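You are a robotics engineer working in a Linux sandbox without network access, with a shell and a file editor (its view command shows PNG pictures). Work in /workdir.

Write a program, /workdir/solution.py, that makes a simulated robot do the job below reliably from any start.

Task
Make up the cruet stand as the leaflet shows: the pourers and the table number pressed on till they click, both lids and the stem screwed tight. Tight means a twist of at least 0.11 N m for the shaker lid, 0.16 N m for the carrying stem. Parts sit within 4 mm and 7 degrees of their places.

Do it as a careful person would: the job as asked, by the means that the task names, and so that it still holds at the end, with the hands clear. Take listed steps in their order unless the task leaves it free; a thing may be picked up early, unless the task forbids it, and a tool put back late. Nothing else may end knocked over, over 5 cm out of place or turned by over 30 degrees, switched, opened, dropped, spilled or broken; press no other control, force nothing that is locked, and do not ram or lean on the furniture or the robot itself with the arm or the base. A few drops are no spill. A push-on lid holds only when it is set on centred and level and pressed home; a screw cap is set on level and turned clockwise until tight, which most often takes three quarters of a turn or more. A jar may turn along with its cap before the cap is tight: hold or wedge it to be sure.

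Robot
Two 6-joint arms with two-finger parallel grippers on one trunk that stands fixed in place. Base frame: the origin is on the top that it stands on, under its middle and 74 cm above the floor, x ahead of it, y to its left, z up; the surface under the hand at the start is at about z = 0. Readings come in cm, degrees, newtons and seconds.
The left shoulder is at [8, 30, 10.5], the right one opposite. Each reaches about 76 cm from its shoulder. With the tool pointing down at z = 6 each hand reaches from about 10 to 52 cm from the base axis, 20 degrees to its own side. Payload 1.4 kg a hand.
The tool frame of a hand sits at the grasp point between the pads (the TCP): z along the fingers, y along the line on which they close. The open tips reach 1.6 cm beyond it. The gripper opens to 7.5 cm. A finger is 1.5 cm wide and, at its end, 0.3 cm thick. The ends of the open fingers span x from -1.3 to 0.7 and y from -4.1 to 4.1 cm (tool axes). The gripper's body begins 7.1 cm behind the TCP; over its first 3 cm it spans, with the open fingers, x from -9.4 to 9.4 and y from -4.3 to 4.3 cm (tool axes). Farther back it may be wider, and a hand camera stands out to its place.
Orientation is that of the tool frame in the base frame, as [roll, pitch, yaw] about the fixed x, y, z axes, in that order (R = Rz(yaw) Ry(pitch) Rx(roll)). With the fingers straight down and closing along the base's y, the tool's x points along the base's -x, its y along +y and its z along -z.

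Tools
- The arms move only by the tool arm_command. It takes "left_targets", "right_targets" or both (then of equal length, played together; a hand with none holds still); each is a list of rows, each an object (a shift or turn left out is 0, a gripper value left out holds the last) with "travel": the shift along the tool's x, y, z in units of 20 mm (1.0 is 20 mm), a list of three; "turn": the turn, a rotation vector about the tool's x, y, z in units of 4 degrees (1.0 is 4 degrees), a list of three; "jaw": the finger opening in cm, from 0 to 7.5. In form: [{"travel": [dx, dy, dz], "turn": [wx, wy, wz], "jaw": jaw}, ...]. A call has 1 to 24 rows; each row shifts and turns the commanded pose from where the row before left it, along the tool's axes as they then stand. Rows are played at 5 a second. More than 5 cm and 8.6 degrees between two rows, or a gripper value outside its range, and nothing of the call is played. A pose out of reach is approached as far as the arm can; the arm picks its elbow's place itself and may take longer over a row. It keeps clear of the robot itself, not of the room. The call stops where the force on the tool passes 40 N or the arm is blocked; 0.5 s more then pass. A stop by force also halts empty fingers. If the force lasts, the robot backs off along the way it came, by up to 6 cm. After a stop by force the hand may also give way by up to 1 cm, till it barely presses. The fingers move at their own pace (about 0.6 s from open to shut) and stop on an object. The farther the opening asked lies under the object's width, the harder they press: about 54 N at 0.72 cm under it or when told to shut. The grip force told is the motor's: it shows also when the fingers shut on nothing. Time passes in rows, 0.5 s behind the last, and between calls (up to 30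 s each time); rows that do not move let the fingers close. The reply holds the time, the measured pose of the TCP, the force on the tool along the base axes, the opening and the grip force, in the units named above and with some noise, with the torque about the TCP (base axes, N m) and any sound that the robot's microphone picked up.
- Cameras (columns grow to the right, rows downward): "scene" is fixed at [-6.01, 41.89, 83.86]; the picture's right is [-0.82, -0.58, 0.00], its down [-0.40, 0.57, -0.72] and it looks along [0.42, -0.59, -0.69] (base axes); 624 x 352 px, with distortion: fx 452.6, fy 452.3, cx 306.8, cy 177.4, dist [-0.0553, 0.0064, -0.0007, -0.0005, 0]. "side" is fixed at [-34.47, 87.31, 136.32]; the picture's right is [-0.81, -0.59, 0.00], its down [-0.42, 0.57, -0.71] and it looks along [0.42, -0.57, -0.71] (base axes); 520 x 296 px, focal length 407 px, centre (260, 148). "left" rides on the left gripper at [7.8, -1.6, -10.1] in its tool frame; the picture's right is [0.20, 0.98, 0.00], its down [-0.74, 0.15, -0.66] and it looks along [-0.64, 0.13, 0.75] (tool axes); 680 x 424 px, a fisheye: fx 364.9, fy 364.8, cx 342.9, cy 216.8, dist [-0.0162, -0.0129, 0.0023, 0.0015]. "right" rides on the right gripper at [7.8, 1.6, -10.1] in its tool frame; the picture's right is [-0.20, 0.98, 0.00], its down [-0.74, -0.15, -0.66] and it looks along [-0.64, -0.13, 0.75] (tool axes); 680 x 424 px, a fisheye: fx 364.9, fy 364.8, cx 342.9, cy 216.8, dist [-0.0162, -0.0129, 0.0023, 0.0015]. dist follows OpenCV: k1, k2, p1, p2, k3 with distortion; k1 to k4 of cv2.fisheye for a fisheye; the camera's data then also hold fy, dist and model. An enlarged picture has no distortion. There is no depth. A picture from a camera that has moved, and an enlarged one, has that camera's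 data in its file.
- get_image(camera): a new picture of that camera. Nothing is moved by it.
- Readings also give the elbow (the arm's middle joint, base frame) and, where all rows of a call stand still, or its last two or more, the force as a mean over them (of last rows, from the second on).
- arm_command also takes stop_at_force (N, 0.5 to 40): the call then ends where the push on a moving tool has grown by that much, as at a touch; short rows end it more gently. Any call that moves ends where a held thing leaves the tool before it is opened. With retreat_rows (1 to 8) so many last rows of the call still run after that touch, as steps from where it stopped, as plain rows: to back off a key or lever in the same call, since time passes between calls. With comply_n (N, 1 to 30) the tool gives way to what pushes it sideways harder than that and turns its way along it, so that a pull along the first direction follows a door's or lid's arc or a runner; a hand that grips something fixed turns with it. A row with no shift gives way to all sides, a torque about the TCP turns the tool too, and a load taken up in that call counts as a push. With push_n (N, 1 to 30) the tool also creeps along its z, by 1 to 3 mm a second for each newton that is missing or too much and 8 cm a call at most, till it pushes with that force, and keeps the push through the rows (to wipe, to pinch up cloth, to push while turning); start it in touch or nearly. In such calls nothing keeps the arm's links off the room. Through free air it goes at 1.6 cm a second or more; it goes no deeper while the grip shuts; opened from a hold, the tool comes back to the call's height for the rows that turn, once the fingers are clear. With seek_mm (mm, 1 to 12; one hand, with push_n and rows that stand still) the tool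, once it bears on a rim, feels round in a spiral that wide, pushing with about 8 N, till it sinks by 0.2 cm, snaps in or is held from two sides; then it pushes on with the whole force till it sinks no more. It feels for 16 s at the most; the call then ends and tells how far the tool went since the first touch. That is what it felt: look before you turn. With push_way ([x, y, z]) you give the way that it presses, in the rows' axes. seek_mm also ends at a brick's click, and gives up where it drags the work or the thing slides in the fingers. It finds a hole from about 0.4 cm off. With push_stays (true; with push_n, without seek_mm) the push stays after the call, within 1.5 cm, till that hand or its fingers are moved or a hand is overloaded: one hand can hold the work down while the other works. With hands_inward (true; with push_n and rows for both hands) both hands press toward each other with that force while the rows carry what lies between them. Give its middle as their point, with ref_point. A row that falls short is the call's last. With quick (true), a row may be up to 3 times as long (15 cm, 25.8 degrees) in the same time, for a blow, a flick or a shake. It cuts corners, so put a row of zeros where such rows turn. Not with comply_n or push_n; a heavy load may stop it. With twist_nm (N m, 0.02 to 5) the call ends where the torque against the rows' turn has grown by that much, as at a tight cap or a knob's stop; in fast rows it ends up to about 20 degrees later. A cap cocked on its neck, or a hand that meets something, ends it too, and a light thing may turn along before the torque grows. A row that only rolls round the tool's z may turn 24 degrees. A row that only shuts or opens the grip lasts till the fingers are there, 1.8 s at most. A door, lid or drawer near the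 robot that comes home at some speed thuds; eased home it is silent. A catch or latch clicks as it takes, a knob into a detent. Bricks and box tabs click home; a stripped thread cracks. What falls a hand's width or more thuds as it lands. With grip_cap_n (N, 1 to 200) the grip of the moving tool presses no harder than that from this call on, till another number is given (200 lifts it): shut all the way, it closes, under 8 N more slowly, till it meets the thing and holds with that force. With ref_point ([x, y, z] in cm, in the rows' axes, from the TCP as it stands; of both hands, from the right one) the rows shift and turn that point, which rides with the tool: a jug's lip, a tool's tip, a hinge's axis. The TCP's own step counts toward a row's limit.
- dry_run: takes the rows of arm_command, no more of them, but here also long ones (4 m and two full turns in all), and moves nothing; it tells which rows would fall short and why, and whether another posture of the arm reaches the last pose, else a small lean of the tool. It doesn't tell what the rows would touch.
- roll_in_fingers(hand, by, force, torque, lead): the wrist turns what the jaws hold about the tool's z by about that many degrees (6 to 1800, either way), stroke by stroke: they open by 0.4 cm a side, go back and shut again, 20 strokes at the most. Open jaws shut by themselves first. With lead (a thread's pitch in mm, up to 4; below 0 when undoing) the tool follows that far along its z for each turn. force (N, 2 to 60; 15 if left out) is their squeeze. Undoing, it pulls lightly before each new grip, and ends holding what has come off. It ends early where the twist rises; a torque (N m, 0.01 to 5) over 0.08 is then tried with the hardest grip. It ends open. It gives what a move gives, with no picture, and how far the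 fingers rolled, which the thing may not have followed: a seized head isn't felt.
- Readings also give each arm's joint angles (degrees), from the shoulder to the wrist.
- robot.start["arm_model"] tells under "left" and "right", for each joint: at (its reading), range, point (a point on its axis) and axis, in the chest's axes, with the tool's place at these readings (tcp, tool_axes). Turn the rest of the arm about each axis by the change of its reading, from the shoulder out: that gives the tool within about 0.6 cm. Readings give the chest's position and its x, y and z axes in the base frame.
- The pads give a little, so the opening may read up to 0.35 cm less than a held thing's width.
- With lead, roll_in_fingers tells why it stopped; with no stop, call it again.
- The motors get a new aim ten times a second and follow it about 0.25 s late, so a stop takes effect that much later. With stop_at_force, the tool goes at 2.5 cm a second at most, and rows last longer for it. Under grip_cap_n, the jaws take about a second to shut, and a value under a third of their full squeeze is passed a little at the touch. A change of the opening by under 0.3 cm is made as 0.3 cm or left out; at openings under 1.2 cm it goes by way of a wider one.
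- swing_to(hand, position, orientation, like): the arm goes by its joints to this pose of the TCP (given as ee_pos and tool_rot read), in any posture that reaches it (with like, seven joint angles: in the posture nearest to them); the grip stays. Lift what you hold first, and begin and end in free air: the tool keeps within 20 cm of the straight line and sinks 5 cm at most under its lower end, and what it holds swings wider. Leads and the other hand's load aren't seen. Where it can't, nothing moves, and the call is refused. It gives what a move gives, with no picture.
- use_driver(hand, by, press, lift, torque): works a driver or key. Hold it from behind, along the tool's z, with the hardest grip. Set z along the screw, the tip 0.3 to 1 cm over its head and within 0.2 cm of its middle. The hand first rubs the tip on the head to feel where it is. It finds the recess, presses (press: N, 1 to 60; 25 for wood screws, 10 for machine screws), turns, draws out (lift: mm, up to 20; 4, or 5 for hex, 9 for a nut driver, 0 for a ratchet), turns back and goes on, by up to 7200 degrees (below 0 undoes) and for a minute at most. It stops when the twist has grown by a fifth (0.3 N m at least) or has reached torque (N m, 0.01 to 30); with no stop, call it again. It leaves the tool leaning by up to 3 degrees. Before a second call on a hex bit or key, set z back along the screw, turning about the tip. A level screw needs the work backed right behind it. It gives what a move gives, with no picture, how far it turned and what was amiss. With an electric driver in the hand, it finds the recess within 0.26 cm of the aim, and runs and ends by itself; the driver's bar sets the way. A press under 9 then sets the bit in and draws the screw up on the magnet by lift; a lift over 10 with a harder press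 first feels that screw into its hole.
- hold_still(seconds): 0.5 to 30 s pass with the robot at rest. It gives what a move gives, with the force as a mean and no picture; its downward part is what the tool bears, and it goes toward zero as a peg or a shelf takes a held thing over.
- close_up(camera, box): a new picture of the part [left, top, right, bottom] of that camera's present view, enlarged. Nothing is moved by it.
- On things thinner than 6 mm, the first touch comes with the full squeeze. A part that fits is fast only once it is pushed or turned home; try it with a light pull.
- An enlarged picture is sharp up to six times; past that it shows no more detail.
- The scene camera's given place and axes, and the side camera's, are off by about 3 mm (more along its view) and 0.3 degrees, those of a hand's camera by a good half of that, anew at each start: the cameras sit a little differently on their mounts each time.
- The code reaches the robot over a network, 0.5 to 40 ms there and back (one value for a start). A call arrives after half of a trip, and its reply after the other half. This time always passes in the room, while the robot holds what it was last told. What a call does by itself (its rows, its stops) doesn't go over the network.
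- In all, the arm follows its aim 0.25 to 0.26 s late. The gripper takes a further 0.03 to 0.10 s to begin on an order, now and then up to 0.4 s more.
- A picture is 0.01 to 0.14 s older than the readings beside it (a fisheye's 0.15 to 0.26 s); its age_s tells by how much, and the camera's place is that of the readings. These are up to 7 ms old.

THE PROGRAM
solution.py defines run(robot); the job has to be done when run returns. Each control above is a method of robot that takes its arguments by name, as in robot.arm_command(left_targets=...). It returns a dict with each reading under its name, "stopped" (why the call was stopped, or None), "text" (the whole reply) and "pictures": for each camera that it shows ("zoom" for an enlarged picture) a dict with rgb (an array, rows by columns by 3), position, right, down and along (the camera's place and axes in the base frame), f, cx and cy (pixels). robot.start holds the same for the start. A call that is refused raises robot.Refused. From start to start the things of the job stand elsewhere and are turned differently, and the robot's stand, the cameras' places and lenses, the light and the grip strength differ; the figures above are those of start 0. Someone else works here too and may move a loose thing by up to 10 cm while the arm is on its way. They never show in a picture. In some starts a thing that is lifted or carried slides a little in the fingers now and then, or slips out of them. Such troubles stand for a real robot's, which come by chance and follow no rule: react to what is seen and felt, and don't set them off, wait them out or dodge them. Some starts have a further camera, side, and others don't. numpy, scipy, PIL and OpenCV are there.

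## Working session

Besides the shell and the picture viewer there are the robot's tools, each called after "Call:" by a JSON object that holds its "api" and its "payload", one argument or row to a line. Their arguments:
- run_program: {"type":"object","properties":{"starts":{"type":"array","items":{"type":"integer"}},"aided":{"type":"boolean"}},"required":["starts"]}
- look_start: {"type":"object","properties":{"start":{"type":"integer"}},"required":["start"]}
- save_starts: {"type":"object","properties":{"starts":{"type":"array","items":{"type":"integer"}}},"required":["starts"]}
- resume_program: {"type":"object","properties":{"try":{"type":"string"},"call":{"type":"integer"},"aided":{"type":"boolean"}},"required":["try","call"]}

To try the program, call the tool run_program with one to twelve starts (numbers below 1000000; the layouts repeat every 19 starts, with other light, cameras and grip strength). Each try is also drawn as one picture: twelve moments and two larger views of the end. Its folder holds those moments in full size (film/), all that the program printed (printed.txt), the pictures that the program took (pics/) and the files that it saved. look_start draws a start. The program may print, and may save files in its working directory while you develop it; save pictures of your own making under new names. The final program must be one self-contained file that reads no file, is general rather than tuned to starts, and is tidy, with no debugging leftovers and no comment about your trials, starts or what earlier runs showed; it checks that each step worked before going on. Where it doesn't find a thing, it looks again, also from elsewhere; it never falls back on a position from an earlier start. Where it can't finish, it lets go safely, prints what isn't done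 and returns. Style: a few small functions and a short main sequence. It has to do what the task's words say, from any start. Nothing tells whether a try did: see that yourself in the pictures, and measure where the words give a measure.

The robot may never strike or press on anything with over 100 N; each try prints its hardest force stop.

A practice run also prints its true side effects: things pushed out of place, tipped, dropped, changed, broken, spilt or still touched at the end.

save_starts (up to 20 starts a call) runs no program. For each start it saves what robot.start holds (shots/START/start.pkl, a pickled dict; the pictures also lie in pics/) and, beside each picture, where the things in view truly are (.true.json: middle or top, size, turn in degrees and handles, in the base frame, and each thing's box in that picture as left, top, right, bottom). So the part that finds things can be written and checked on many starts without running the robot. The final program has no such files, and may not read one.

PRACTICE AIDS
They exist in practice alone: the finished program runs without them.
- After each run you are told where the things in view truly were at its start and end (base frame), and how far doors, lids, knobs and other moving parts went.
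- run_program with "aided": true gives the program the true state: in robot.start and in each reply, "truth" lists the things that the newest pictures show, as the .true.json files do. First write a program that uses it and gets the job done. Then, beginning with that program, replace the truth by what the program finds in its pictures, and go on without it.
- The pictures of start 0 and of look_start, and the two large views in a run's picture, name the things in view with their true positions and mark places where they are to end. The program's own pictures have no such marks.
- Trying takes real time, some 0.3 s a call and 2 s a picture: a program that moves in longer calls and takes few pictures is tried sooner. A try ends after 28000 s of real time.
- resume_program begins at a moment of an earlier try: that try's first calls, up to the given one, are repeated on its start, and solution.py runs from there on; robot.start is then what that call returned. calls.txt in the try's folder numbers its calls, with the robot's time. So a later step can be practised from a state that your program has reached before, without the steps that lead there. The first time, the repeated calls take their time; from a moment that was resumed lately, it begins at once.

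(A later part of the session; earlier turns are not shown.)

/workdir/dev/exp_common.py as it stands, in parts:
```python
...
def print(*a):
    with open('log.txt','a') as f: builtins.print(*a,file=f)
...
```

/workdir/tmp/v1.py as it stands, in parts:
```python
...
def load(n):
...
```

Call:
{"api": "run_program", "payload": {
  "starts": [160,161,162,163,164,165,166,167,168,169,170,171],
  "aided": false
}}

```text
start 160: the program ran to its end; ended at 1479 s after 951 calls; force stops 0; side effects: none; picture: runs/028_start160/film.png
truly, at the start (base frame, cm): cruet stand base middle [38.0, -22.5, 1.3], turned -90.0 degrees; small oil cruet middle [47.0, 10.0, 5.7], turned -90.0 degrees; small vinegar cruet middle [47.0, -1.0, 5.7], turned -90.0 degrees; glazed salt shaker middle [37.9, -41.1, 3.4], turned -23.0 degrees; glazed pepper shaker middle [37.5, -51.0, 3.4], turned -90.0 degrees; toothpick holder middle [28.0, 4.5, 3.7], turned -90.0 degrees; cruet pourer middle [37.0, 10.0, 3.3], turned -90.0 degrees; cruet pourer middle [37.0, -1.0, 3.3], turned -90.0 degrees; shaker lid middle [28.5, -43.0, 1.4], turned -90.0 degrees; shaker lid middle [28.5, -51.0, 1.4], turned -90.0 degrees; carrying stem middle [47.0, -56.0, 7.6], turned -90.0 degrees; table number middle [51.4, -39.2, 1.6], turned 66.0 degrees; cruet tray middle [38.0, -50.0, 1.1], turned -90.0 degrees; cruet tray middle [38.0, 5.0, 0.9], turned -90.0 degrees; hub spacer middle [39.0, 28.0, -23.9], turned -90.0 degrees; hub seal middle [30.0, 28.0, -24.2], turned -90.0 degrees
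truly, at the end (base frame, cm): cruet stand base middle [38.0, -22.4, 1.3], turned -90.0 degrees; small oil cruet middle [40.9, -16.1, 6.2], turned -100.0 degrees; small vinegar cruet middle [41.2, -28.7, 6.2], turned -120.0 degrees; glazed salt shaker middle [34.3, -16.2, 3.9], turned -58.0 degrees; glazed pepper shaker middle [34.3, -28.6, 3.9], turned -115.0 degrees; toothpick holder middle [34.1, -22.6, 4.2], turned -130.0 degrees; cruet pourer middle [40.9, -16.1, 13.0], turned -119.0 degrees; cruet pourer middle [41.2, -28.7, 13.0], turned -134.0 degrees; shaker lid middle [34.3, -16.2, 6.9], turned 90.0 degrees; shaker lid middle [34.3, -28.6, 6.9], turned 104.0 degrees; carrying stem middle [41.0, -22.4, 8.6], turned -25.0 degrees; table number middle [41.0, -22.4, 17.1], turned 91.0 degrees; cruet tray middle [37.9, -50.4, 1.1], turned -91.0 degrees; cruet tray middle [38.1, 4.9, 0.9], turned -90.0 degrees; leaflet middle [64.5, -22.5, 13.3], turned -90.0 degrees
truly, parts that move: burger press plunger slides from 0 (shut) to 85 (open) mm: -0 at the start, -0 to -0 on the way, -0 at the end; salad spinner basket turns from 0 (shut) to 360 (open) degrees: -0 at the start, -0 to -0 on the way, -0 at the end

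start 161: the program ran to its end; ended at 1607 s after 976 calls; force stops 0; side effects: none; picture: runs/028_start161/film.png
truly, at the start (base frame, cm): cruet stand base middle [38.0, -22.5, 1.3], turned -90.0 degrees; small oil cruet middle [46.4, 8.8, 5.7], turned -90.0 degrees; small vinegar cruet middle [46.4, -2.2, 5.7], turned -90.0 degrees; glazed salt shaker middle [39.8, -38.9, 3.4], turned -105.0 degrees; glazed pepper shaker middle [37.4, -50.8, 3.4], turned -90.0 degrees; toothpick holder middle [27.4, 3.3, 3.7], turned -90.0 degrees; cruet pourer middle [36.4, 8.8, 3.3], turned -90.0 degrees; cruet pourer middle [50.9, -11.6, 1.3], turned -74.0 degrees; shaker lid middle [28.4, -42.8, 1.4], turned -90.0 degrees; shaker lid middle [28.4, -50.8, 1.4], turned -90.0 degrees; carrying stem middle [46.8, -55.9, 7.6], turned -90.0 degrees; table number middle [51.2, -44.1, 1.3], turned -25.0 degrees; cruet tray middle [37.9, -49.8, 1.1], turned -90.0 degrees; cruet tray middle [37.4, 3.8, 0.9], turned -90.0 degrees; burger press plunger middle [6.0, -97.0, 30.2], slid to -0.0 (shut 0.0, open 8.5); salad spinner basket middle [35.0, -100.5, 16.9], turned to -0.0 degrees (shut 0.0, open 360.0)
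truly, at the end (base frame, cm): cruet stand base middle [38.2, -22.6, 1.3], turned -89.0 degrees; small oil cruet middle [41.0, -16.3, 6.2], turned -98.0 degrees; small vinegar cruet middle [41.5, -28.8, 6.2], turned -58.0 degrees; glazed salt shaker middle [34.4, -16.5, 3.9], turned -178.0 degrees; glazed pepper shaker middle [34.5, -28.7, 3.9], turned -129.0 degrees; toothpick holder middle [34.2, -22.7, 4.2], turned -124.0 degrees; cruet pourer middle [41.0, -16.3, 13.0], turned -116.0 degrees; cruet pourer middle [41.5, -28.8, 13.0], turned -172.0 degrees; shaker lid middle [34.4, -16.5, 6.9], turned 85.0 degrees; shaker lid middle [34.5, -28.7, 6.9], turned 95.0 degrees; carrying stem middle [41.2, -22.5, 8.6], turned -31.0 degrees; table number middle [41.2, -22.5, 17.1], turned 92.0 degrees; cruet tray middle [37.6, -49.8, 1.1], turned -90.0 degrees; cruet tray middle [37.4, 3.8, 0.9], turned -90.0 degrees; leaflet middle [64.5, -22.5, 13.3], turned -90.0 degrees
truly, parts that move: burger press plunger slides from 0 (shut) to 85 (open) mm: -0 at the start, -0 to -0 on the way, -0 at the end; salad spinner basket turns from 0 (shut) to 360 (open) degrees: -0 at the start, -0 to -0 on the way, -0 at the end

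start 162: the program ran to its end; ended at 1585 s after 955 calls; force stops 0; side effects: none; picture: runs/028_start162/film.png
truly, at the start (base frame, cm): cruet stand base middle [38.0, -22.5, 1.3], turned -90.0 degrees; small oil cruet middle [47.0, 10.0, 5.7], turned -90.0 degrees; small vinegar cruet middle [47.0, -1.0, 5.7], turned -90.0 degrees; glazed salt shaker middle [49.0, -30.7, 3.0], turned -17.0 degrees; glazed pepper shaker middle [36.1, -50.9, 3.4], turned -88.0 degrees; toothpick holder middle [28.0, 4.5, 3.7], turned -90.0 degrees; cruet pourer middle [37.0, 10.0, 3.3], turned -90.0 degrees; cruet pourer middle [51.5, -9.1, 1.4], turned -103.0 degrees; shaker lid middle [26.7, -43.2, 1.4], turned -88.0 degrees; shaker lid middle [27.1, -51.2, 1.4], turned -88.0 degrees; carrying stem middle [45.8, -55.5, 7.6], turned -88.0 degrees; table number middle [43.9, -37.9, 1.5], turned 117.0 degrees; cruet tray middle [36.5, -49.8, 1.1], turned -88.0 degrees; cruet tray middle [38.0, 5.0, 0.9], turned -90.0 degrees; salad spinner basket middle [35.0, -100.5, 16.9], turned to -0.0 degrees (shut 0.0, open 360.0); salad spinner middle [35.9, -100.5, 18.7], turned -90.0 degrees
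truly, at the end (base frame, cm): cruet stand base middle [38.1, -22.5, 1.3], turned -90.0 degrees; small oil cruet middle [41.0, -16.3, 6.2], turned -103.0 degrees; small vinegar cruet middle [41.1, -28.8, 6.2], turned -64.0 degrees; glazed salt shaker middle [34.4, -16.3, 3.9], turned -69.0 degrees; glazed pepper shaker middle [34.2, -28.6, 3.9], turned -140.0 degrees; toothpick holder middle [34.2, -22.5, 4.2], turned -138.0 degrees; cruet pourer middle [41.0, -16.3, 13.0], turned -124.0 degrees; cruet pourer middle [41.1, -28.8, 13.0], turned -143.0 degrees; shaker lid middle [34.4, -16.3, 6.9], turned 83.0 degrees; shaker lid middle [34.2, -28.6, 6.9], turned 81.0 degrees; carrying stem middle [41.1, -22.6, 8.6], turned -19.0 degrees; table number middle [41.1, -22.6, 17.1], turned 89.0 degrees; cruet tray middle [36.5, -49.8, 1.1], turned -88.0 degrees; leaflet middle [65.0, -25.2, 13.3], turned -90.0 degrees; cruet tray middle [38.0, 5.0, 0.9], turned -90.0 degrees
truly, parts that move: salad spinner basket turns from 0 (shut) to 360 (open) degrees: -0 at the start, -0 to -0 on the way, -0 at the end

start 163: the program ran to its end; ended at 1594 s after 987 calls; force stops 0; side effects: none; picture: runs/028_start163/film.png
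truly, at the start (base frame, cm): cruet stand base middle [38.0, -22.5, 1.3], turned -90.0 degrees; small oil cruet middle [47.0, 10.0, 5.7], turned -90.0 degrees; small vinegar cruet middle [47.0, -1.0, 5.7], turned -90.0 degrees; glazed salt shaker middle [37.7, -44.1, 3.4], turned -32.0 degrees; glazed pepper shaker middle [37.3, -50.9, 3.4], turned -90.0 degrees; toothpick holder middle [28.0, 4.5, 3.7], turned -90.0 degrees; cruet pourer middle [37.0, 10.0, 3.3], turned -90.0 degrees; cruet pourer middle [49.7, -13.0, 1.3], turned -60.0 degrees; shaker lid middle [28.3, -43.0, 1.4], turned -90.0 degrees; shaker lid middle [28.3, -51.0, 1.4], turned -90.0 degrees; carrying stem middle [46.8, -55.9, 7.6], turned -90.0 degrees; table number middle [50.5, -24.0, 0.9], turned 154.0 degrees; cruet tray middle [37.8, -49.9, 1.1], turned -90.0 degrees; cruet tray middle [38.0, 5.0, 0.9], turned -90.0 degrees; burger press plunger middle [6.0, -97.0, 30.2], slid to -0.0 (shut 0.0, open 8.5); salad spinner basket middle [35.0, -100.5, 16.9], turned to -0.0 degrees (shut 0.0, open 360.0)
truly, at the end (base frame, cm): cruet stand base middle [38.0, -22.5, 1.3], turned -90.0 degrees; small oil cruet middle [40.9, -16.3, 6.2], turned -107.0 degrees; small vinegar cruet middle [41.1, -28.7, 6.2], turned -124.0 degrees; glazed salt shaker middle [34.4, -16.3, 3.9], turned -82.0 degrees; glazed pepper shaker middle [34.1, -28.6, 3.9], turned -107.0 degrees; toothpick holder middle [34.0, -22.5, 4.2], turned -122.0 degrees; cruet pourer middle [40.9, -16.3, 13.0], turned -118.0 degrees; cruet pourer middle [41.1, -28.7, 13.0], turned 168.0 degrees; shaker lid middle [34.4, -16.3, 6.9], turned 111.0 degrees; shaker lid middle [34.1, -28.6, 6.9], turned 76.0 degrees; carrying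 stem middle [41.0, -22.5, 8.6], turned -26.0 degrees; table number middle [41.0, -22.5, 17.1], turned 90.0 degrees; cruet tray middle [37.8, -49.9, 1.1], turned -90.0 degrees; cruet tray middle [38.0, 5.0, 0.9], turned -90.0 degrees; leaflet middle [64.5, -22.5, 13.3], turned -90.0 degrees
truly, parts that move: burger press plunger slides from 0 (shut) to 85 (open) mm: -0 at the start, -0 to -0 on the way, -0 at the end; salad spinner basket turns from 0 (shut) to 360 (open) degrees: -0 at the start, -0 to -0 on the way, -0 at the end

start 164: the program ran to its end; ended at 1681 s after 1052 calls; force stops 0; side effects: none; picture: runs/028_start164/film.png
truly, at the start (base frame, cm): cruet stand base middle [38.0, -22.5, 1.3], turned -90.0 degrees; small oil cruet middle [45.4, 9.8, 5.7], turned -88.0 degrees; small vinegar cruet middle [47.6, -1.0, 5.7], turned -60.0 degrees; glazed salt shaker middle [38.1, -41.2, 3.4], turned -151.0 degrees; glazed pepper shaker middle [36.3, -53.1, 3.4], turned -85.0 degrees; toothpick holder middle [26.6, 3.6, 3.7], turned -88.0 degrees; cruet pourer middle [35.4, 9.4, 3.3], turned -88.0 degrees; cruet pourer middle [50.6, -11.0, 1.3], turned -120.0 degrees; shaker lid middle [26.6, -46.0, 1.4], turned -85.0 degrees; shaker lid middle [27.3, -53.9, 1.4], turned -85.0 degrees; carrying stem middle [46.2, -57.3, 7.6], turned -85.0 degrees; table number middle [47.4, -40.8, 1.3], turned 46.0 degrees; cruet tray middle [36.7, -52.1, 1.1], turned -85.0 degrees; cruet tray middle [36.5, 4.4, 0.9], turned -88.0 degrees; spray arm tray middle [30.0, 20.5, -24.4], turned -90.0 degrees; salad spinner basket middle [35.0, -100.5, 16.9], turned to -0.0 degrees (shut 0.0, open 360.0)
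truly, at the end (base frame, cm): cruet stand base middle [38.1, -22.5, 1.3], turned -90.0 degrees; small oil cruet middle [41.0, -16.3, 6.2], turned -94.0 degrees; small vinegar cruet middle [41.1, -28.7, 6.2], turned -84.0 degrees; glazed salt shaker middle [34.4, -16.3, 3.9], turned 155.0 degrees; glazed pepper shaker middle [34.3, -28.6, 3.9], turned 146.0 degrees; toothpick holder middle [34.2, -22.6, 4.2], turned -125.0 degrees; cruet pourer middle [41.0, -16.3, 13.0], turned -115.0 degrees; cruet pourer middle [41.1, -28.7, 13.0], turned -175.0 degrees; shaker lid middle [34.4, -16.3, 6.9], turned 92.0 degrees; shaker lid middle [34.3, -28.6, 6.9], turned 4.0 degrees; carrying stem middle [41.1, -22.5, 8.6], turned -16.0 degrees; table number middle [41.1, -22.5, 17.1], turned 93.0 degrees; cruet tray middle [36.7, -52.1, 1.1], turned -85.0 degrees; cruet tray middle [36.7, 4.4, 0.9], turned -88.0 degrees; leaflet middle [64.5, -22.5, 13.3], turned -90.0 degrees
truly, parts that move: salad spinner basket turns from 0 (shut) to 360 (open) degrees: -0 at the start, -0 to -0 on the way, -0 at the end

start 165: the program ran to its end; ended at 1555 s after 985 calls; force stops 0; side effects: none; picture: runs/028_start165/film.png
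truly, at the start (base frame, cm): cruet stand base middle [38.0, -22.5, 1.3], turned -90.0 degrees; small oil cruet middle [47.0, 10.0, 5.7], turned -90.0 degrees; small vinegar cruet middle [47.0, -1.0, 5.7], turned -90.0 degrees; glazed salt shaker middle [46.8, -44.2, 3.4], turned -139.0 degrees; glazed pepper shaker middle [35.8, -54.1, 3.4], turned -92.0 degrees; toothpick holder middle [28.0, 4.5, 3.7], turned -90.0 degrees; cruet pourer middle [37.0, 10.0, 3.3], turned -90.0 degrees; cruet pourer middle [37.0, -1.0, 3.3], turned -90.0 degrees; shaker lid middle [27.0, -45.8, 1.4], turned -92.0 degrees; shaker lid middle [26.8, -53.8, 1.4], turned -92.0 degrees; carrying stem middle [45.2, -59.3, 7.6], turned -92.0 degrees; table number middle [49.9, -22.0, 0.9], turned -131.0 degrees; cruet tray middle [36.3, -53.1, 1.1], turned -92.0 degrees; cruet tray middle [38.0, 5.0, 0.9], turned -90.0 degrees; spray arm tray middle [30.0, 20.5, -24.4], turned -90.0 degrees
truly, at the end (base frame, cm): cruet stand base middle [38.1, -22.6, 1.3], turned -91.0 degrees; small oil cruet middle [41.1, -16.5, 6.2], turned -98.0 degrees; small vinegar cruet middle [41.1, -28.9, 6.2], turned -57.0 degrees; glazed salt shaker middle [34.5, -16.3, 3.9], turned -154.0 degrees; glazed pepper shaker middle [34.2, -28.6, 3.9], turned -70.0 degrees; toothpick holder middle [34.2, -22.6, 4.2], turned -129.0 degrees; cruet pourer middle [41.1, -28.9, 13.0], turned -159.0 degrees; cruet pourer middle [41.1, -16.5, 13.0], turned -121.0 degrees; shaker lid middle [34.5, -16.3, 6.9], turned 133.0 degrees; shaker lid middle [34.2, -28.6, 6.9], turned 116.0 degrees; carrying stem middle [41.1, -22.6, 8.6], turned -26.0 degrees; table number middle [41.1, -22.6, 17.1], turned 90.0 degrees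; cruet tray middle [36.3, -53.1, 1.1], turned -92.0 degrees; cruet tray middle [38.1, 4.9, 0.9], turned -90.0 degrees; leaflet middle [64.5, -22.5, 13.3], turned -90.0 degrees

start 166: the program ran to its end; ended at 1457 s after 918 calls; force stops 0; side effects: none; picture: runs/028_start166/film.png
truly, at the start (base frame, cm): cruet stand base middle [33.0, -7.5, 1.3], turned -90.0 degrees; small oil cruet middle [40.0, 26.7, 5.7], turned -91.0 degrees; small vinegar cruet middle [44.7, -15.3, 5.3], turned -7.0 degrees; glazed salt shaker middle [34.5, -25.9, 3.4], turned -35.0 degrees; glazed pepper shaker middle [32.5, -36.0, 3.4], turned -90.0 degrees; toothpick holder middle [20.9, 21.6, 3.7], turned -91.0 degrees; cruet pourer middle [30.0, 26.9, 3.3], turned -91.0 degrees; cruet pourer middle [44.7, 3.6, 1.3], turned 139.0 degrees; shaker lid middle [23.5, -28.0, 1.4], turned -90.0 degrees; shaker lid middle [23.5, -36.0, 1.4], turned -90.0 degrees; carrying stem middle [42.0, -41.0, 7.6], turned -90.0 degrees; table number middle [45.7, -25.4, 1.3], turned -106.0 degrees; cruet tray middle [30.9, 21.9, 0.9], turned -91.0 degrees; cruet tray middle [33.0, -35.0, 1.1], turned -90.0 degrees; leaflet middle [59.9, -6.0, 13.3], turned -90.0 degrees
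truly, at the end (base frame, cm): cruet stand base middle [33.0, -7.5, 1.3], turned -90.0 degrees; small oil cruet middle [35.9, -1.3, 6.2], turned -121.0 degrees; small vinegar cruet middle [36.1, -13.8, 6.2], turned -3.0 degrees; glazed salt shaker middle [29.3, -1.4, 3.9], turned -119.0 degrees; glazed pepper shaker middle [29.2, -13.6, 3.9], turned -106.0 degrees; toothpick holder middle [29.0, -7.6, 4.2], turned -135.0 degrees; cruet pourer middle [35.9, -1.3, 13.0], turned -96.0 degrees; cruet pourer middle [36.1, -13.8, 13.0], turned -141.0 degrees; shaker lid middle [29.3, -1.4, 6.9], turned 37.0 degrees; shaker lid middle [29.2, -13.6, 6.9], turned 90.0 degrees; carrying stem middle [36.0, -7.5, 8.6], turned -28.0 degrees; table number middle [36.0, -7.5, 17.1], turned 91.0 degrees; cruet tray middle [33.0, -35.0, 1.1], turned -90.0 degrees; cruet tray middle [30.9, 21.9, 0.9], turned -91.0 degrees

start 167: the program ran to its end; ended at 1671 s after 1027 calls; force stops 0; side effects: none; picture: runs/028_start167/film.png
truly, at the start (base frame, cm): cruet stand base middle [38.0, -22.5, 1.3], turned -90.0 degrees; small oil cruet middle [45.8, 9.6, 5.7], turned -86.0 degrees; small vinegar cruet middle [48.2, -3.3, 5.7], turned 35.0 degrees; glazed salt shaker middle [51.3, -33.4, 3.0], turned 169.0 degrees; glazed pepper shaker middle [36.4, -55.8, 3.4], turned -87.0 degrees; toothpick holder middle [27.2, 2.9, 3.7], turned -86.0 degrees; cruet pourer middle [35.8, 9.0, 3.3], turned -86.0 degrees; cruet pourer middle [36.5, -2.0, 3.3], turned -86.0 degrees; shaker lid middle [27.0, -48.3, 1.4], turned -87.0 degrees; shaker lid middle [27.4, -56.3, 1.4], turned -87.0 degrees; carrying stem middle [46.2, -60.3, 7.6], turned -87.0 degrees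; table number middle [41.6, -43.1, 1.5], turned 116.0 degrees; leaflet middle [65.2, -23.6, 13.3], turned -89.0 degrees; cruet tray middle [37.2, 4.1, 0.9], turned -86.0 degrees; cruet tray middle [36.9, -54.8, 1.1], turned -87.0 degrees
truly, at the end (base frame, cm): cruet stand base middle [38.1, -22.5, 1.3], turned -90.0 degrees; small oil cruet middle [41.1, -16.4, 6.2], turned -88.0 degrees; small vinegar cruet middle [41.2, -28.8, 6.2], turned 6.0 degrees; glazed salt shaker middle [34.4, -16.3, 3.9], turned 86.0 degrees; glazed pepper shaker middle [34.3, -28.6, 3.9], turned -92.0 degrees; toothpick holder middle [34.2, -22.6, 4.2], turned -126.0 degrees; cruet pourer middle [41.2, -28.8, 13.0], turned -153.0 degrees; cruet pourer middle [41.1, -16.4, 13.0], turned -106.0 degrees; shaker lid middle [34.4, -16.3, 6.9], turned 127.0 degrees; shaker lid middle [34.3, -28.6, 6.9], turned 97.0 degrees; carrying stem middle [41.1, -22.5, 8.6], turned -24.0 degrees; table number middle [41.1, -22.5, 17.1], turned 92.0 degrees; cruet tray middle [36.8, -54.8, 1.1], turned -87.0 degrees; cruet tray middle [37.1, 4.0, 0.9], turned -86.0 degrees; leaflet middle [65.2, -23.6, 13.3], turned -89.0 degrees

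start 168: the program ran to its end; ended at 1620 s after 1015 calls; force stops 0; side effects: none; picture: runs/028_start168/film.png
truly, at the start (base frame, cm): cruet stand base middle [38.0, -2.5, 1.3], turned -90.0 degrees; small oil cruet middle [46.4, 30.2, 5.7], turned -92.0 degrees; small vinegar cruet middle [47.3, 18.2, 5.7], turned -73.0 degrees; glazed salt shaker middle [37.1, -18.2, 3.4], turned 168.0 degrees; glazed pepper shaker middle [34.8, -30.6, 3.4], turned -84.0 degrees; toothpick holder middle [27.2, 25.4, 3.7], turned -92.0 degrees; cruet pourer middle [36.4, 30.6, 3.3], turned -92.0 degrees; cruet pourer middle [50.4, 4.5, 1.3], turned -5.0 degrees; shaker lid middle [25.0, -23.6, 1.4], turned -84.0 degrees; shaker lid middle [25.9, -31.5, 1.4], turned -84.0 degrees; carrying stem middle [44.8, -34.5, 7.6], turned -84.0 degrees; table number middle [49.6, -8.1, 0.9], turned -18.0 degrees; cruet tray middle [37.2, 25.5, 0.9], turned -92.0 degrees; cruet tray middle [35.2, -29.5, 1.1], turned -84.0 degrees; leaflet middle [64.5, -2.5, 13.3], turned -90.0 degrees; spray arm tray middle [30.0, 40.5, -24.4], turned -90.0 degrees
truly, at the end (base frame, cm): cruet stand base middle [38.1, -2.5, 1.3], turned -89.0 degrees; small oil cruet middle [40.9, 3.7, 6.2], turned -117.0 degrees; small vinegar cruet middle [41.2, -8.8, 6.2], turned -18.0 degrees; glazed salt shaker middle [34.3, 3.5, 3.9], turned 100.0 degrees; glazed pepper shaker middle [34.3, -8.6, 3.9], turned -133.0 degrees; toothpick holder middle [34.1, -2.6, 4.2], turned -140.0 degrees; cruet pourer middle [40.9, 3.7, 13.0], turned -124.0 degrees; cruet pourer middle [41.2, -8.8, 13.0], turned -139.0 degrees; shaker lid middle [34.3, 3.5, 6.9], turned 45.0 degrees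; shaker lid middle [34.3, -8.6, 6.9], turned 71.0 degrees; carrying stem middle [41.1, -2.5, 8.6], turned -27.0 degrees; table number middle [41.1, -2.5, 17.1], turned 91.0 degrees; cruet tray middle [35.2, -29.5, 1.1], turned -84.0 degrees; cruet tray middle [37.2, 25.5, 0.9], turned -92.0 degrees; salad spinner basket middle [35.0, -80.5, 16.9], turned to -0.0 degrees (shut 0.0, open 360.0); salad spinner lid middle [34.5, -80.5, 25.5], turned to -0.0 degrees (shut 0.0, open 105.0)
truly, parts that move: salad spinner lid turns from 0 (shut) to 105 (open) degrees: -0 at the start, -0 to -0 on the way, -0 at the end; salad spinner basket turns from 0 (shut) to 360 (open) degrees: -0 at the start, -0 to -0 on the way, -0 at the end

start 169: the program ran to its end; ended at 1626 s after 1018 calls; force stops 0; side effects: none; picture: runs/028_start169/film.png
truly, at the start (base frame, cm): cruet stand base middle [38.0, -2.5, 1.3], turned -90.0 degrees; small oil cruet middle [44.7, 31.0, 5.7], turned -90.0 degrees; small vinegar cruet middle [50.7, 5.7, 5.3], turned -170.0 degrees; glazed salt shaker middle [41.7, -23.6, 3.4], turned -57.0 degrees; glazed pepper shaker middle [37.5, -31.0, 3.4], turned -90.0 degrees; toothpick holder middle [25.7, 25.5, 3.7], turned -90.0 degrees; cruet pourer middle [34.7, 31.0, 3.3], turned -90.0 degrees; cruet pourer middle [47.5, 16.2, 1.7], turned -95.0 degrees; shaker lid middle [28.5, -23.0, 1.4], turned -90.0 degrees; shaker lid middle [28.5, -31.0, 1.4], turned -90.0 degrees; carrying stem middle [47.0, -36.0, 7.6], turned -90.0 degrees; table number middle [48.0, -19.2, 1.3], turned -72.0 degrees; cruet tray middle [38.0, -30.0, 1.1], turned -90.0 degrees; cruet tray middle [35.7, 26.0, 0.9], turned -90.0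 degrees; leaflet middle [64.6, -2.5, 13.3], turned -90.0 degrees
truly, at the end (base frame, cm): cruet stand base middle [38.1, -2.6, 1.3], turned -90.0 degrees; small oil cruet middle [41.0, 3.6, 6.2], turned -119.0 degrees; small vinegar cruet middle [41.1, -8.9, 6.2], turned 172.0 degrees; glazed salt shaker middle [34.4, 3.6, 3.9], turned -113.0 degrees; glazed pepper shaker middle [34.2, -8.6, 3.9], turned -116.0 degrees; toothpick holder middle [34.1, -2.6, 4.2], turned -136.0 degrees; cruet pourer middle [41.0, 3.6, 13.0], turned -109.0 degrees; cruet pourer middle [41.1, -8.9, 13.0], turned -168.0 degrees; shaker lid middle [34.4, 3.6, 6.9], turned 81.0 degrees; shaker lid middle [34.2, -8.6, 6.9], turned 93.0 degrees; carrying stem middle [41.1, -2.6, 8.6], turned -36.0 degrees; table number middle [41.1, -2.6, 17.1], turned 90.0 degrees; cruet tray middle [38.0, -30.5, 1.1], turned -91.0 degrees; cruet tray middle [35.7, 26.1, 0.9], turned -90.0 degrees; salad spinner lid middle [34.5, -80.5, 25.5], turned to -0.0 degrees (shut 0.0, open 105.0); salad spinner basket middle [35.0, -80.5, 16.9], turned to -0.0 degrees (shut 0.0, open 360.0)
truly, parts that move: salad spinner lid turns from 0 (shut) to 105 (open) degrees: -0 at the start, -0 to -0 on the way, -0 at the end; salad spinner basket turns from 0 (shut) to 360 (open) degrees: -0 at the start, -0 to -0 on the way, -0 at the end

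start 170: the program ran to its end; ended at 1458 s after 916 calls; force stops 0; side effects: none; picture: runs/028_start170/film.png
truly, at the start (base frame, cm): cruet stand base middle [38.0, -22.5, 1.3], turned -90.0 degrees; small oil cruet middle [47.0, 10.0, 5.7], turned -90.0 degrees; small vinegar cruet middle [47.0, -1.0, 5.7], turned -90.0 degrees; glazed salt shaker middle [39.3, -40.4, 3.4], turned -138.0 degrees; glazed pepper shaker middle [36.3, -52.5, 3.4], turned -91.0 degrees; toothpick holder middle [28.0, 4.5, 3.7], turned -90.0 degrees; cruet pourer middle [37.0, 10.0, 3.3], turned -90.0 degrees; cruet pourer middle [37.0, -1.0, 3.3], turned -90.0 degrees; shaker lid middle [27.5, -44.3, 1.4], turned -91.0 degrees; shaker lid middle [27.3, -52.3, 1.4], turned -91.0 degrees; carrying stem middle [45.7, -57.7, 7.6], turned -91.0 degrees; table number middle [50.9, -26.4, 0.9], turned 50.0 degrees; leaflet middle [64.7, -24.0, 13.3], turned -90.0 degrees; cruet tray middle [36.8, -51.5, 1.1], turned -91.0 degrees; cruet tray middle [38.0, 5.0, 0.9], turned -90.0 degrees
truly, at the end (base frame, cm): cruet stand base middle [38.0, -22.5, 1.3], turned -90.0 degrees; small oil cruet middle [41.0, -16.3, 6.2], turned -99.0 degrees; small vinegar cruet middle [41.2, -28.8, 6.2], turned -76.0 degrees; glazed salt shaker middle [34.3, -16.4, 3.9], turned 148.0 degrees; glazed pepper shaker middle [34.2, -28.6, 3.9], turned -144.0 degrees; toothpick holder middle [34.0, -22.6, 4.2], turned -130.0 degrees; cruet pourer middle [41.2, -28.8, 13.0], turned -159.0 degrees; cruet pourer middle [41.0, -16.3, 13.0], turned -107.0 degrees; shaker lid middle [34.3, -16.4, 6.9], turned 66.0 degrees; shaker lid middle [34.2, -28.6, 6.9], turned 72.0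 degrees; carrying stem middle [41.0, -22.5, 8.6], turned -21.0 degrees; table number middle [41.0, -22.5, 17.1], turned 91.0 degrees; cruet tray middle [36.8, -51.5, 1.1], turned -91.0 degrees; leaflet middle [64.7, -24.0, 13.3], turned -90.0 degrees; cruet tray middle [38.2, 4.9, 0.9], turned -90.0 degrees

start 171: the program ran to its end; ended at 1716 s after 1033 calls; force stops 0; side effects: none; picture: runs/028_start171/film.png
truly, at the start (base frame, cm): cruet stand base middle [38.0, -22.5, 1.3], turned -90.0 degrees; small oil cruet middle [46.3, 10.1, 5.7], turned -88.0 degrees; small vinegar cruet middle [46.7, -0.9, 5.7], turned -88.0 degrees; glazed salt shaker middle [37.0, -40.7, 3.4], turned -134.0 degrees; glazed pepper shaker middle [37.5, -51.0, 3.4], turned -90.0 degrees; toothpick holder middle [27.5, 4.0, 3.7], turned -88.0 degrees; cruet pourer middle [36.3, 9.8, 3.3], turned -88.0 degrees; cruet pourer middle [46.2, -7.2, 1.7], turned 49.0 degrees; shaker lid middle [28.5, -43.0, 1.4], turned -90.0 degrees; shaker lid middle [28.5, -51.0, 1.4], turned -90.0 degrees; carrying stem middle [47.0, -56.0, 7.6], turned -90.0 degrees; table number middle [43.3, -43.3, 1.3], turned 104.0 degrees; cruet tray middle [38.0, -50.0, 1.1], turned -90.0 degrees; cruet tray middle [37.5, 4.8, 0.9], turned -88.0 degrees
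truly, at the end (base frame, cm): cruet stand base middle [38.1, -22.6, 1.3], turned -91.0 degrees; small oil cruet middle [41.2, -16.4, 6.2], turned -101.0 degrees; small vinegar cruet middle [41.1, -28.9, 6.2], turned -73.0 degrees; glazed salt shaker middle [34.6, -16.4, 3.9], turned 168.0 degrees; glazed pepper shaker middle [34.2, -28.6, 3.9], turned -118.0 degrees; toothpick holder middle [34.2, -22.6, 4.2], turned -156.0 degrees; cruet pourer middle [41.2, -16.4, 13.0], turned -132.0 degrees; cruet pourer middle [41.1, -28.9, 13.0], turned -106.0 degrees; shaker lid middle [34.6, -16.4, 6.9], turned 78.0 degrees; shaker lid middle [34.2, -28.6, 6.9], turned 95.0 degrees; carrying stem middle [41.1, -22.7, 8.6], turned -26.0 degrees; table number middle [41.1, -22.7, 17.1], turned 90.0 degrees; cruet tray middle [38.0, -50.0, 1.1], turned -90.0 degrees; cruet tray middle [37.3, 5.2, 0.9], turned -88.0 degrees; leaflet middle [64.5, -22.5, 13.3], turned -90.0 degrees
```

```bash
cd /workdir; md5sum solution.py dev/final_v11.py; ls runs/028_start160; ls runs/028_start160/film | tr '\n' ' '; echo; wc -c runs/028_*/printed.txt | tail -13; grep -n -i -E "dbg|truth|open\(|pickle|trial [0-9]|start [0-9]" solution.py
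python3 - <<'E'
import numpy as np
# end states as reported by run_program: stand (x,y,yaw), oil, vinegar, salt, pepper, holder, stem (x,y), number yaw
E = {160:((38.0,-22.4,-90),(40.9,-16.1),(41.2,-28.7),(34.3,-16.2),(34.3,-28.6),(34.1,-22.6),(41.0,-22.4),91),
161:((38.2,-22.6,-89),(41.0,-16.3),(41.5,-28.8),(34.4,-16.5),(34.5,-28.7),(34.2,-22.7),(41.2,-22.5),92),
162:((38.1,-22.5,-90),(41.0,-16.3),(41.1,-28.8),(34.4,-16.3),(34.2,-28.6),(34.2,-22.5),(41.1,-22.6),89),
163:((38.0,-22.5,-90),(40.9,-16.3),(41.1,-28.7),(34.4,-16.3),(34.1,-28.6),(34.0,-22.5),(41.0,-22.5),90),
164:((38.1,-22.5,-90),(41.0,-16.3),(41.1,-28.7),(34.4,-16.3),(34.3,-28.6),(34.2,-22.6),(41.1,-22.5),93),
165:((38.1,-22.6,-91),(41.1,-16.5),(41.1,-28.9),(34.5,-16.3),(34.2,-28.6),(34.2,-22.6),(41.1,-22.6),90),
166:((33.0,-7.5,-90),(35.9,-1.3),(36.1,-13.8),(29.3,-1.4),(29.2,-13.6),(29.0,-7.6),(36.0,-7.5),91),
167:((38.1,-22.5,-90),(41.1,-16.4),(41.2,-28.8),(34.4,-16.3),(34.3,-28.6),(34.2,-22.6),(41.1,-22.5),92),
168:((38.1,-2.5,-89),(40.9,3.7),(41.2,-8.8),(34.3,3.5),(34.3,-8.6),(34.1,-2.6),(41.1,-2.5),91),
169:((38.1,-2.6,-90),(41.0,3.6),(41.1,-8.9),(34.4,3.6),(34.2,-8.6),(34.1,-2.6),(41.1,-2.6),90),
170:((38.0,-22.5,-90),(41.0,-16.3),(41.2,-28.8),(34.3,-16.4),(34.2,-28.6),(34.0,-22.6),(41.0,-22.5),91),
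171:((38.1,-22.6,-91),(41.2,-16.4),(41.1,-28.9),(34.6,-16.4),(34.2,-28.6),(34.2,-22.6),(41.1,-22.7),90)}
P = np.array([(3,6.2),(3,-6.2),(-3.8,6.2),(-3.8,-6.2),(-4,0),(3,0)])
for k,(S,*p,yaw) in E.items():
    a=np.radians(S[2]+90); R=np.array([[np.cos(a),-np.sin(a)],[np.sin(a),np.cos(a)]])
    print(k, (10*np.linalg.norm(np.array(p)-S[:2]-P@R.T,axis=1)).round(1), 'number', yaw-180-S[2])
E
for d in runs/028_*; do echo -n "$d snaps: "; grep -c -i snap $d/calls.txt; done; sed -n '300,303p' runs/028_start160/calls.txt | cut -c1-300
```

```text
c16afdb78d1dcfc1e1eefab659f74577  solution.py
c16afdb78d1dcfc1e1eefab659f74577  dev/final_v11.py
calls.txt
film
film.png
pics
printed.txt
solution.py
00_0s.png 01_94s.png 02_138s.png 03_174s.png 04_255s.png 05_355s.png 06_496s.png 07_690s.png 08_944s.png 09_1103s.png 10_1289s.png 11_1479s.png 
0 runs/028_start160/printed.txt
0 runs/028_start161/printed.txt
0 runs/028_start162/printed.txt
0 runs/028_start163/printed.txt
0 runs/028_start164/printed.txt
0 runs/028_start165/printed.txt
0 runs/028_start166/printed.txt
0 runs/028_start167/printed.txt
0 runs/028_start168/printed.txt
0 runs/028_start169/printed.txt
0 runs/028_start170/printed.txt
0 runs/028_start171/printed.txt
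0 total
160 [1.4 2.2 1.  1.  2.2 0. ] number 1
161 [1.  2.  1.1 1.7 0.3 0.5] number 1
162 [1.  1.  1.  1.4 1.  1. ] number -1
163 [1.  1.  2.  1.4 0.  0. ] number 0
164 [1.  0.  1.  1.  1.4 0. ] number 3
165 [1.2 1.2 1.  1.3 1.2 0.5] number 1
166 [1.  1.4 1.4 1.  1.  0. ] number 1
167 [1.  1.4 1.  1.  1.4 0. ] number 2
168 [1.  1.5 1.7 2.  0.3 0.5] number 0
169 [1.  1.  1.  2.2 0.  0. ] number 0
170 [0.  2.2 1.4 1.  1.  0. ] number 1
171 [0.5 1.2 2.  1.3 1.2 0.5] number 1
runs/028_start160 snaps: 0
runs/028_start161 snaps: 0
runs/028_start162 snaps: 0
runs/028_start163 snaps: 0
runs/028_start164 snaps: 0
runs/028_start165 snaps: 0
runs/028_start166 snaps: 0
runs/028_start167 snaps: 0
runs/028_start168 snaps: 0
runs/028_start169 snaps: 0
runs/028_start170 snaps: 0
runs/028_start171 snaps: 0
300 540.9 s get_image
301 543.1 s arm_command
302 544.4 s arm_command
303 546.3 s arm_command
```

View /workdir/runs/028_start171/film.png

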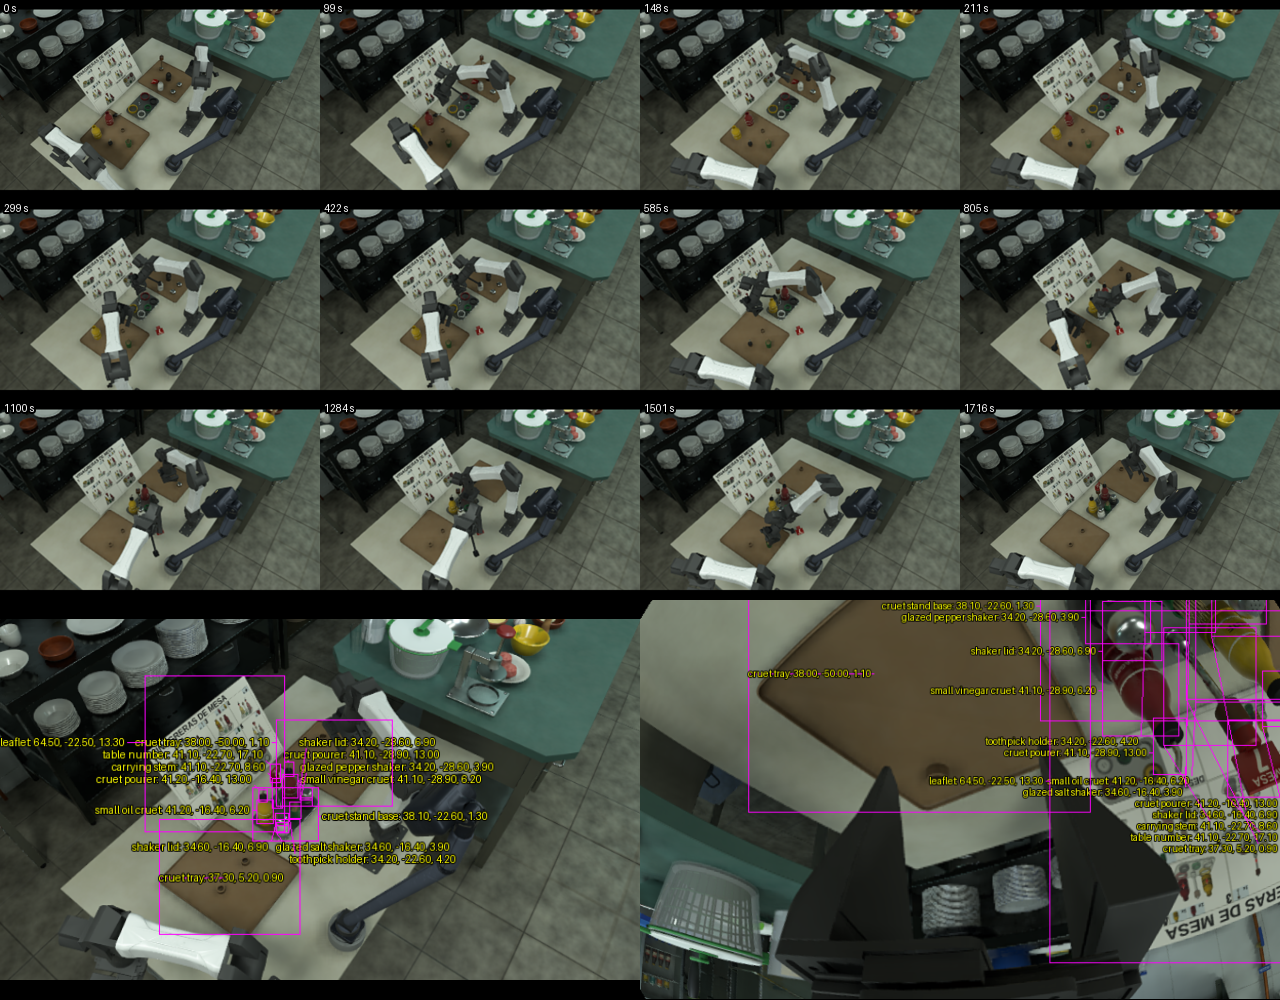

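```bash
cd /workdir/runs; ls 028_start167/pics | tail -12 | tr '\n' ' '; echo; ls 028_start167/pics | wc -l; python3 - <<'E'
import glob, json, cv2, numpy as np
out=[]
for s in (167,170):
    fs=sorted(glob.glob(f'028_start{s}/pics/*.png'), key=lambda f:int(f.split('/')[-1].split('_')[0]))[-3:]
    for f in fs:
        im=cv2.imread(f); j=json.load(open(f[:-4]+'.json')); print(f, im.shape, np.round(j['position']), np.round(j['along'],2))
        im=cv2.resize(im,None,fx=480/im.shape[0],fy=480/im.shape[0]); c=np.zeros((480,640,3),np.uint8); w=min(640,im.shape[1]); c[:,:w]=im[:,(im.shape[1]-w)//2:(im.shape[1]-w)//2+w]; out.append(c)
cv2.imwrite('../tmp/m.png', np.vstack([np.hstack(out[:3]),np.hstack(out[3:])]))
E
ls ../tmp | grep -i -E "leaf" ; ls ../pics | head -20
```

```text
981_right.json 981_right.png 982_zoom.json 982_zoom.png 983_zoom.json 983_zoom.png 985_right.json 985_right.png 987_right.json 987_right.png 991_right.json 991_right.png 
758
028_start167/pics/1065_zoom.png (350, 624, 3) [ 83. -10.  96.] [-0.55 -0.09 -0.83]
028_start167/pics/1067_right.png (424, 680, 3) [ 27. -21.  28.] [ 0.92 -0.13 -0.36]
028_start167/pics/1069_right.png (424, 680, 3) [ 28. -21.  26.] [ 0.92 -0.13 -0.36]
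028_start170/pics/954_zoom.png (350, 624, 3) [29. 43. 92.] [ 0.02 -0.61 -0.79]
028_start170/pics/957_right.png (424, 680, 3) [ 27. -20.  28.] [ 0.93 -0.19 -0.3 ]
028_start170/pics/959_right.png (424, 680, 3) [ 28. -20.  26.] [ 0.94 -0.19 -0.29]
a.png
jaws.png
```

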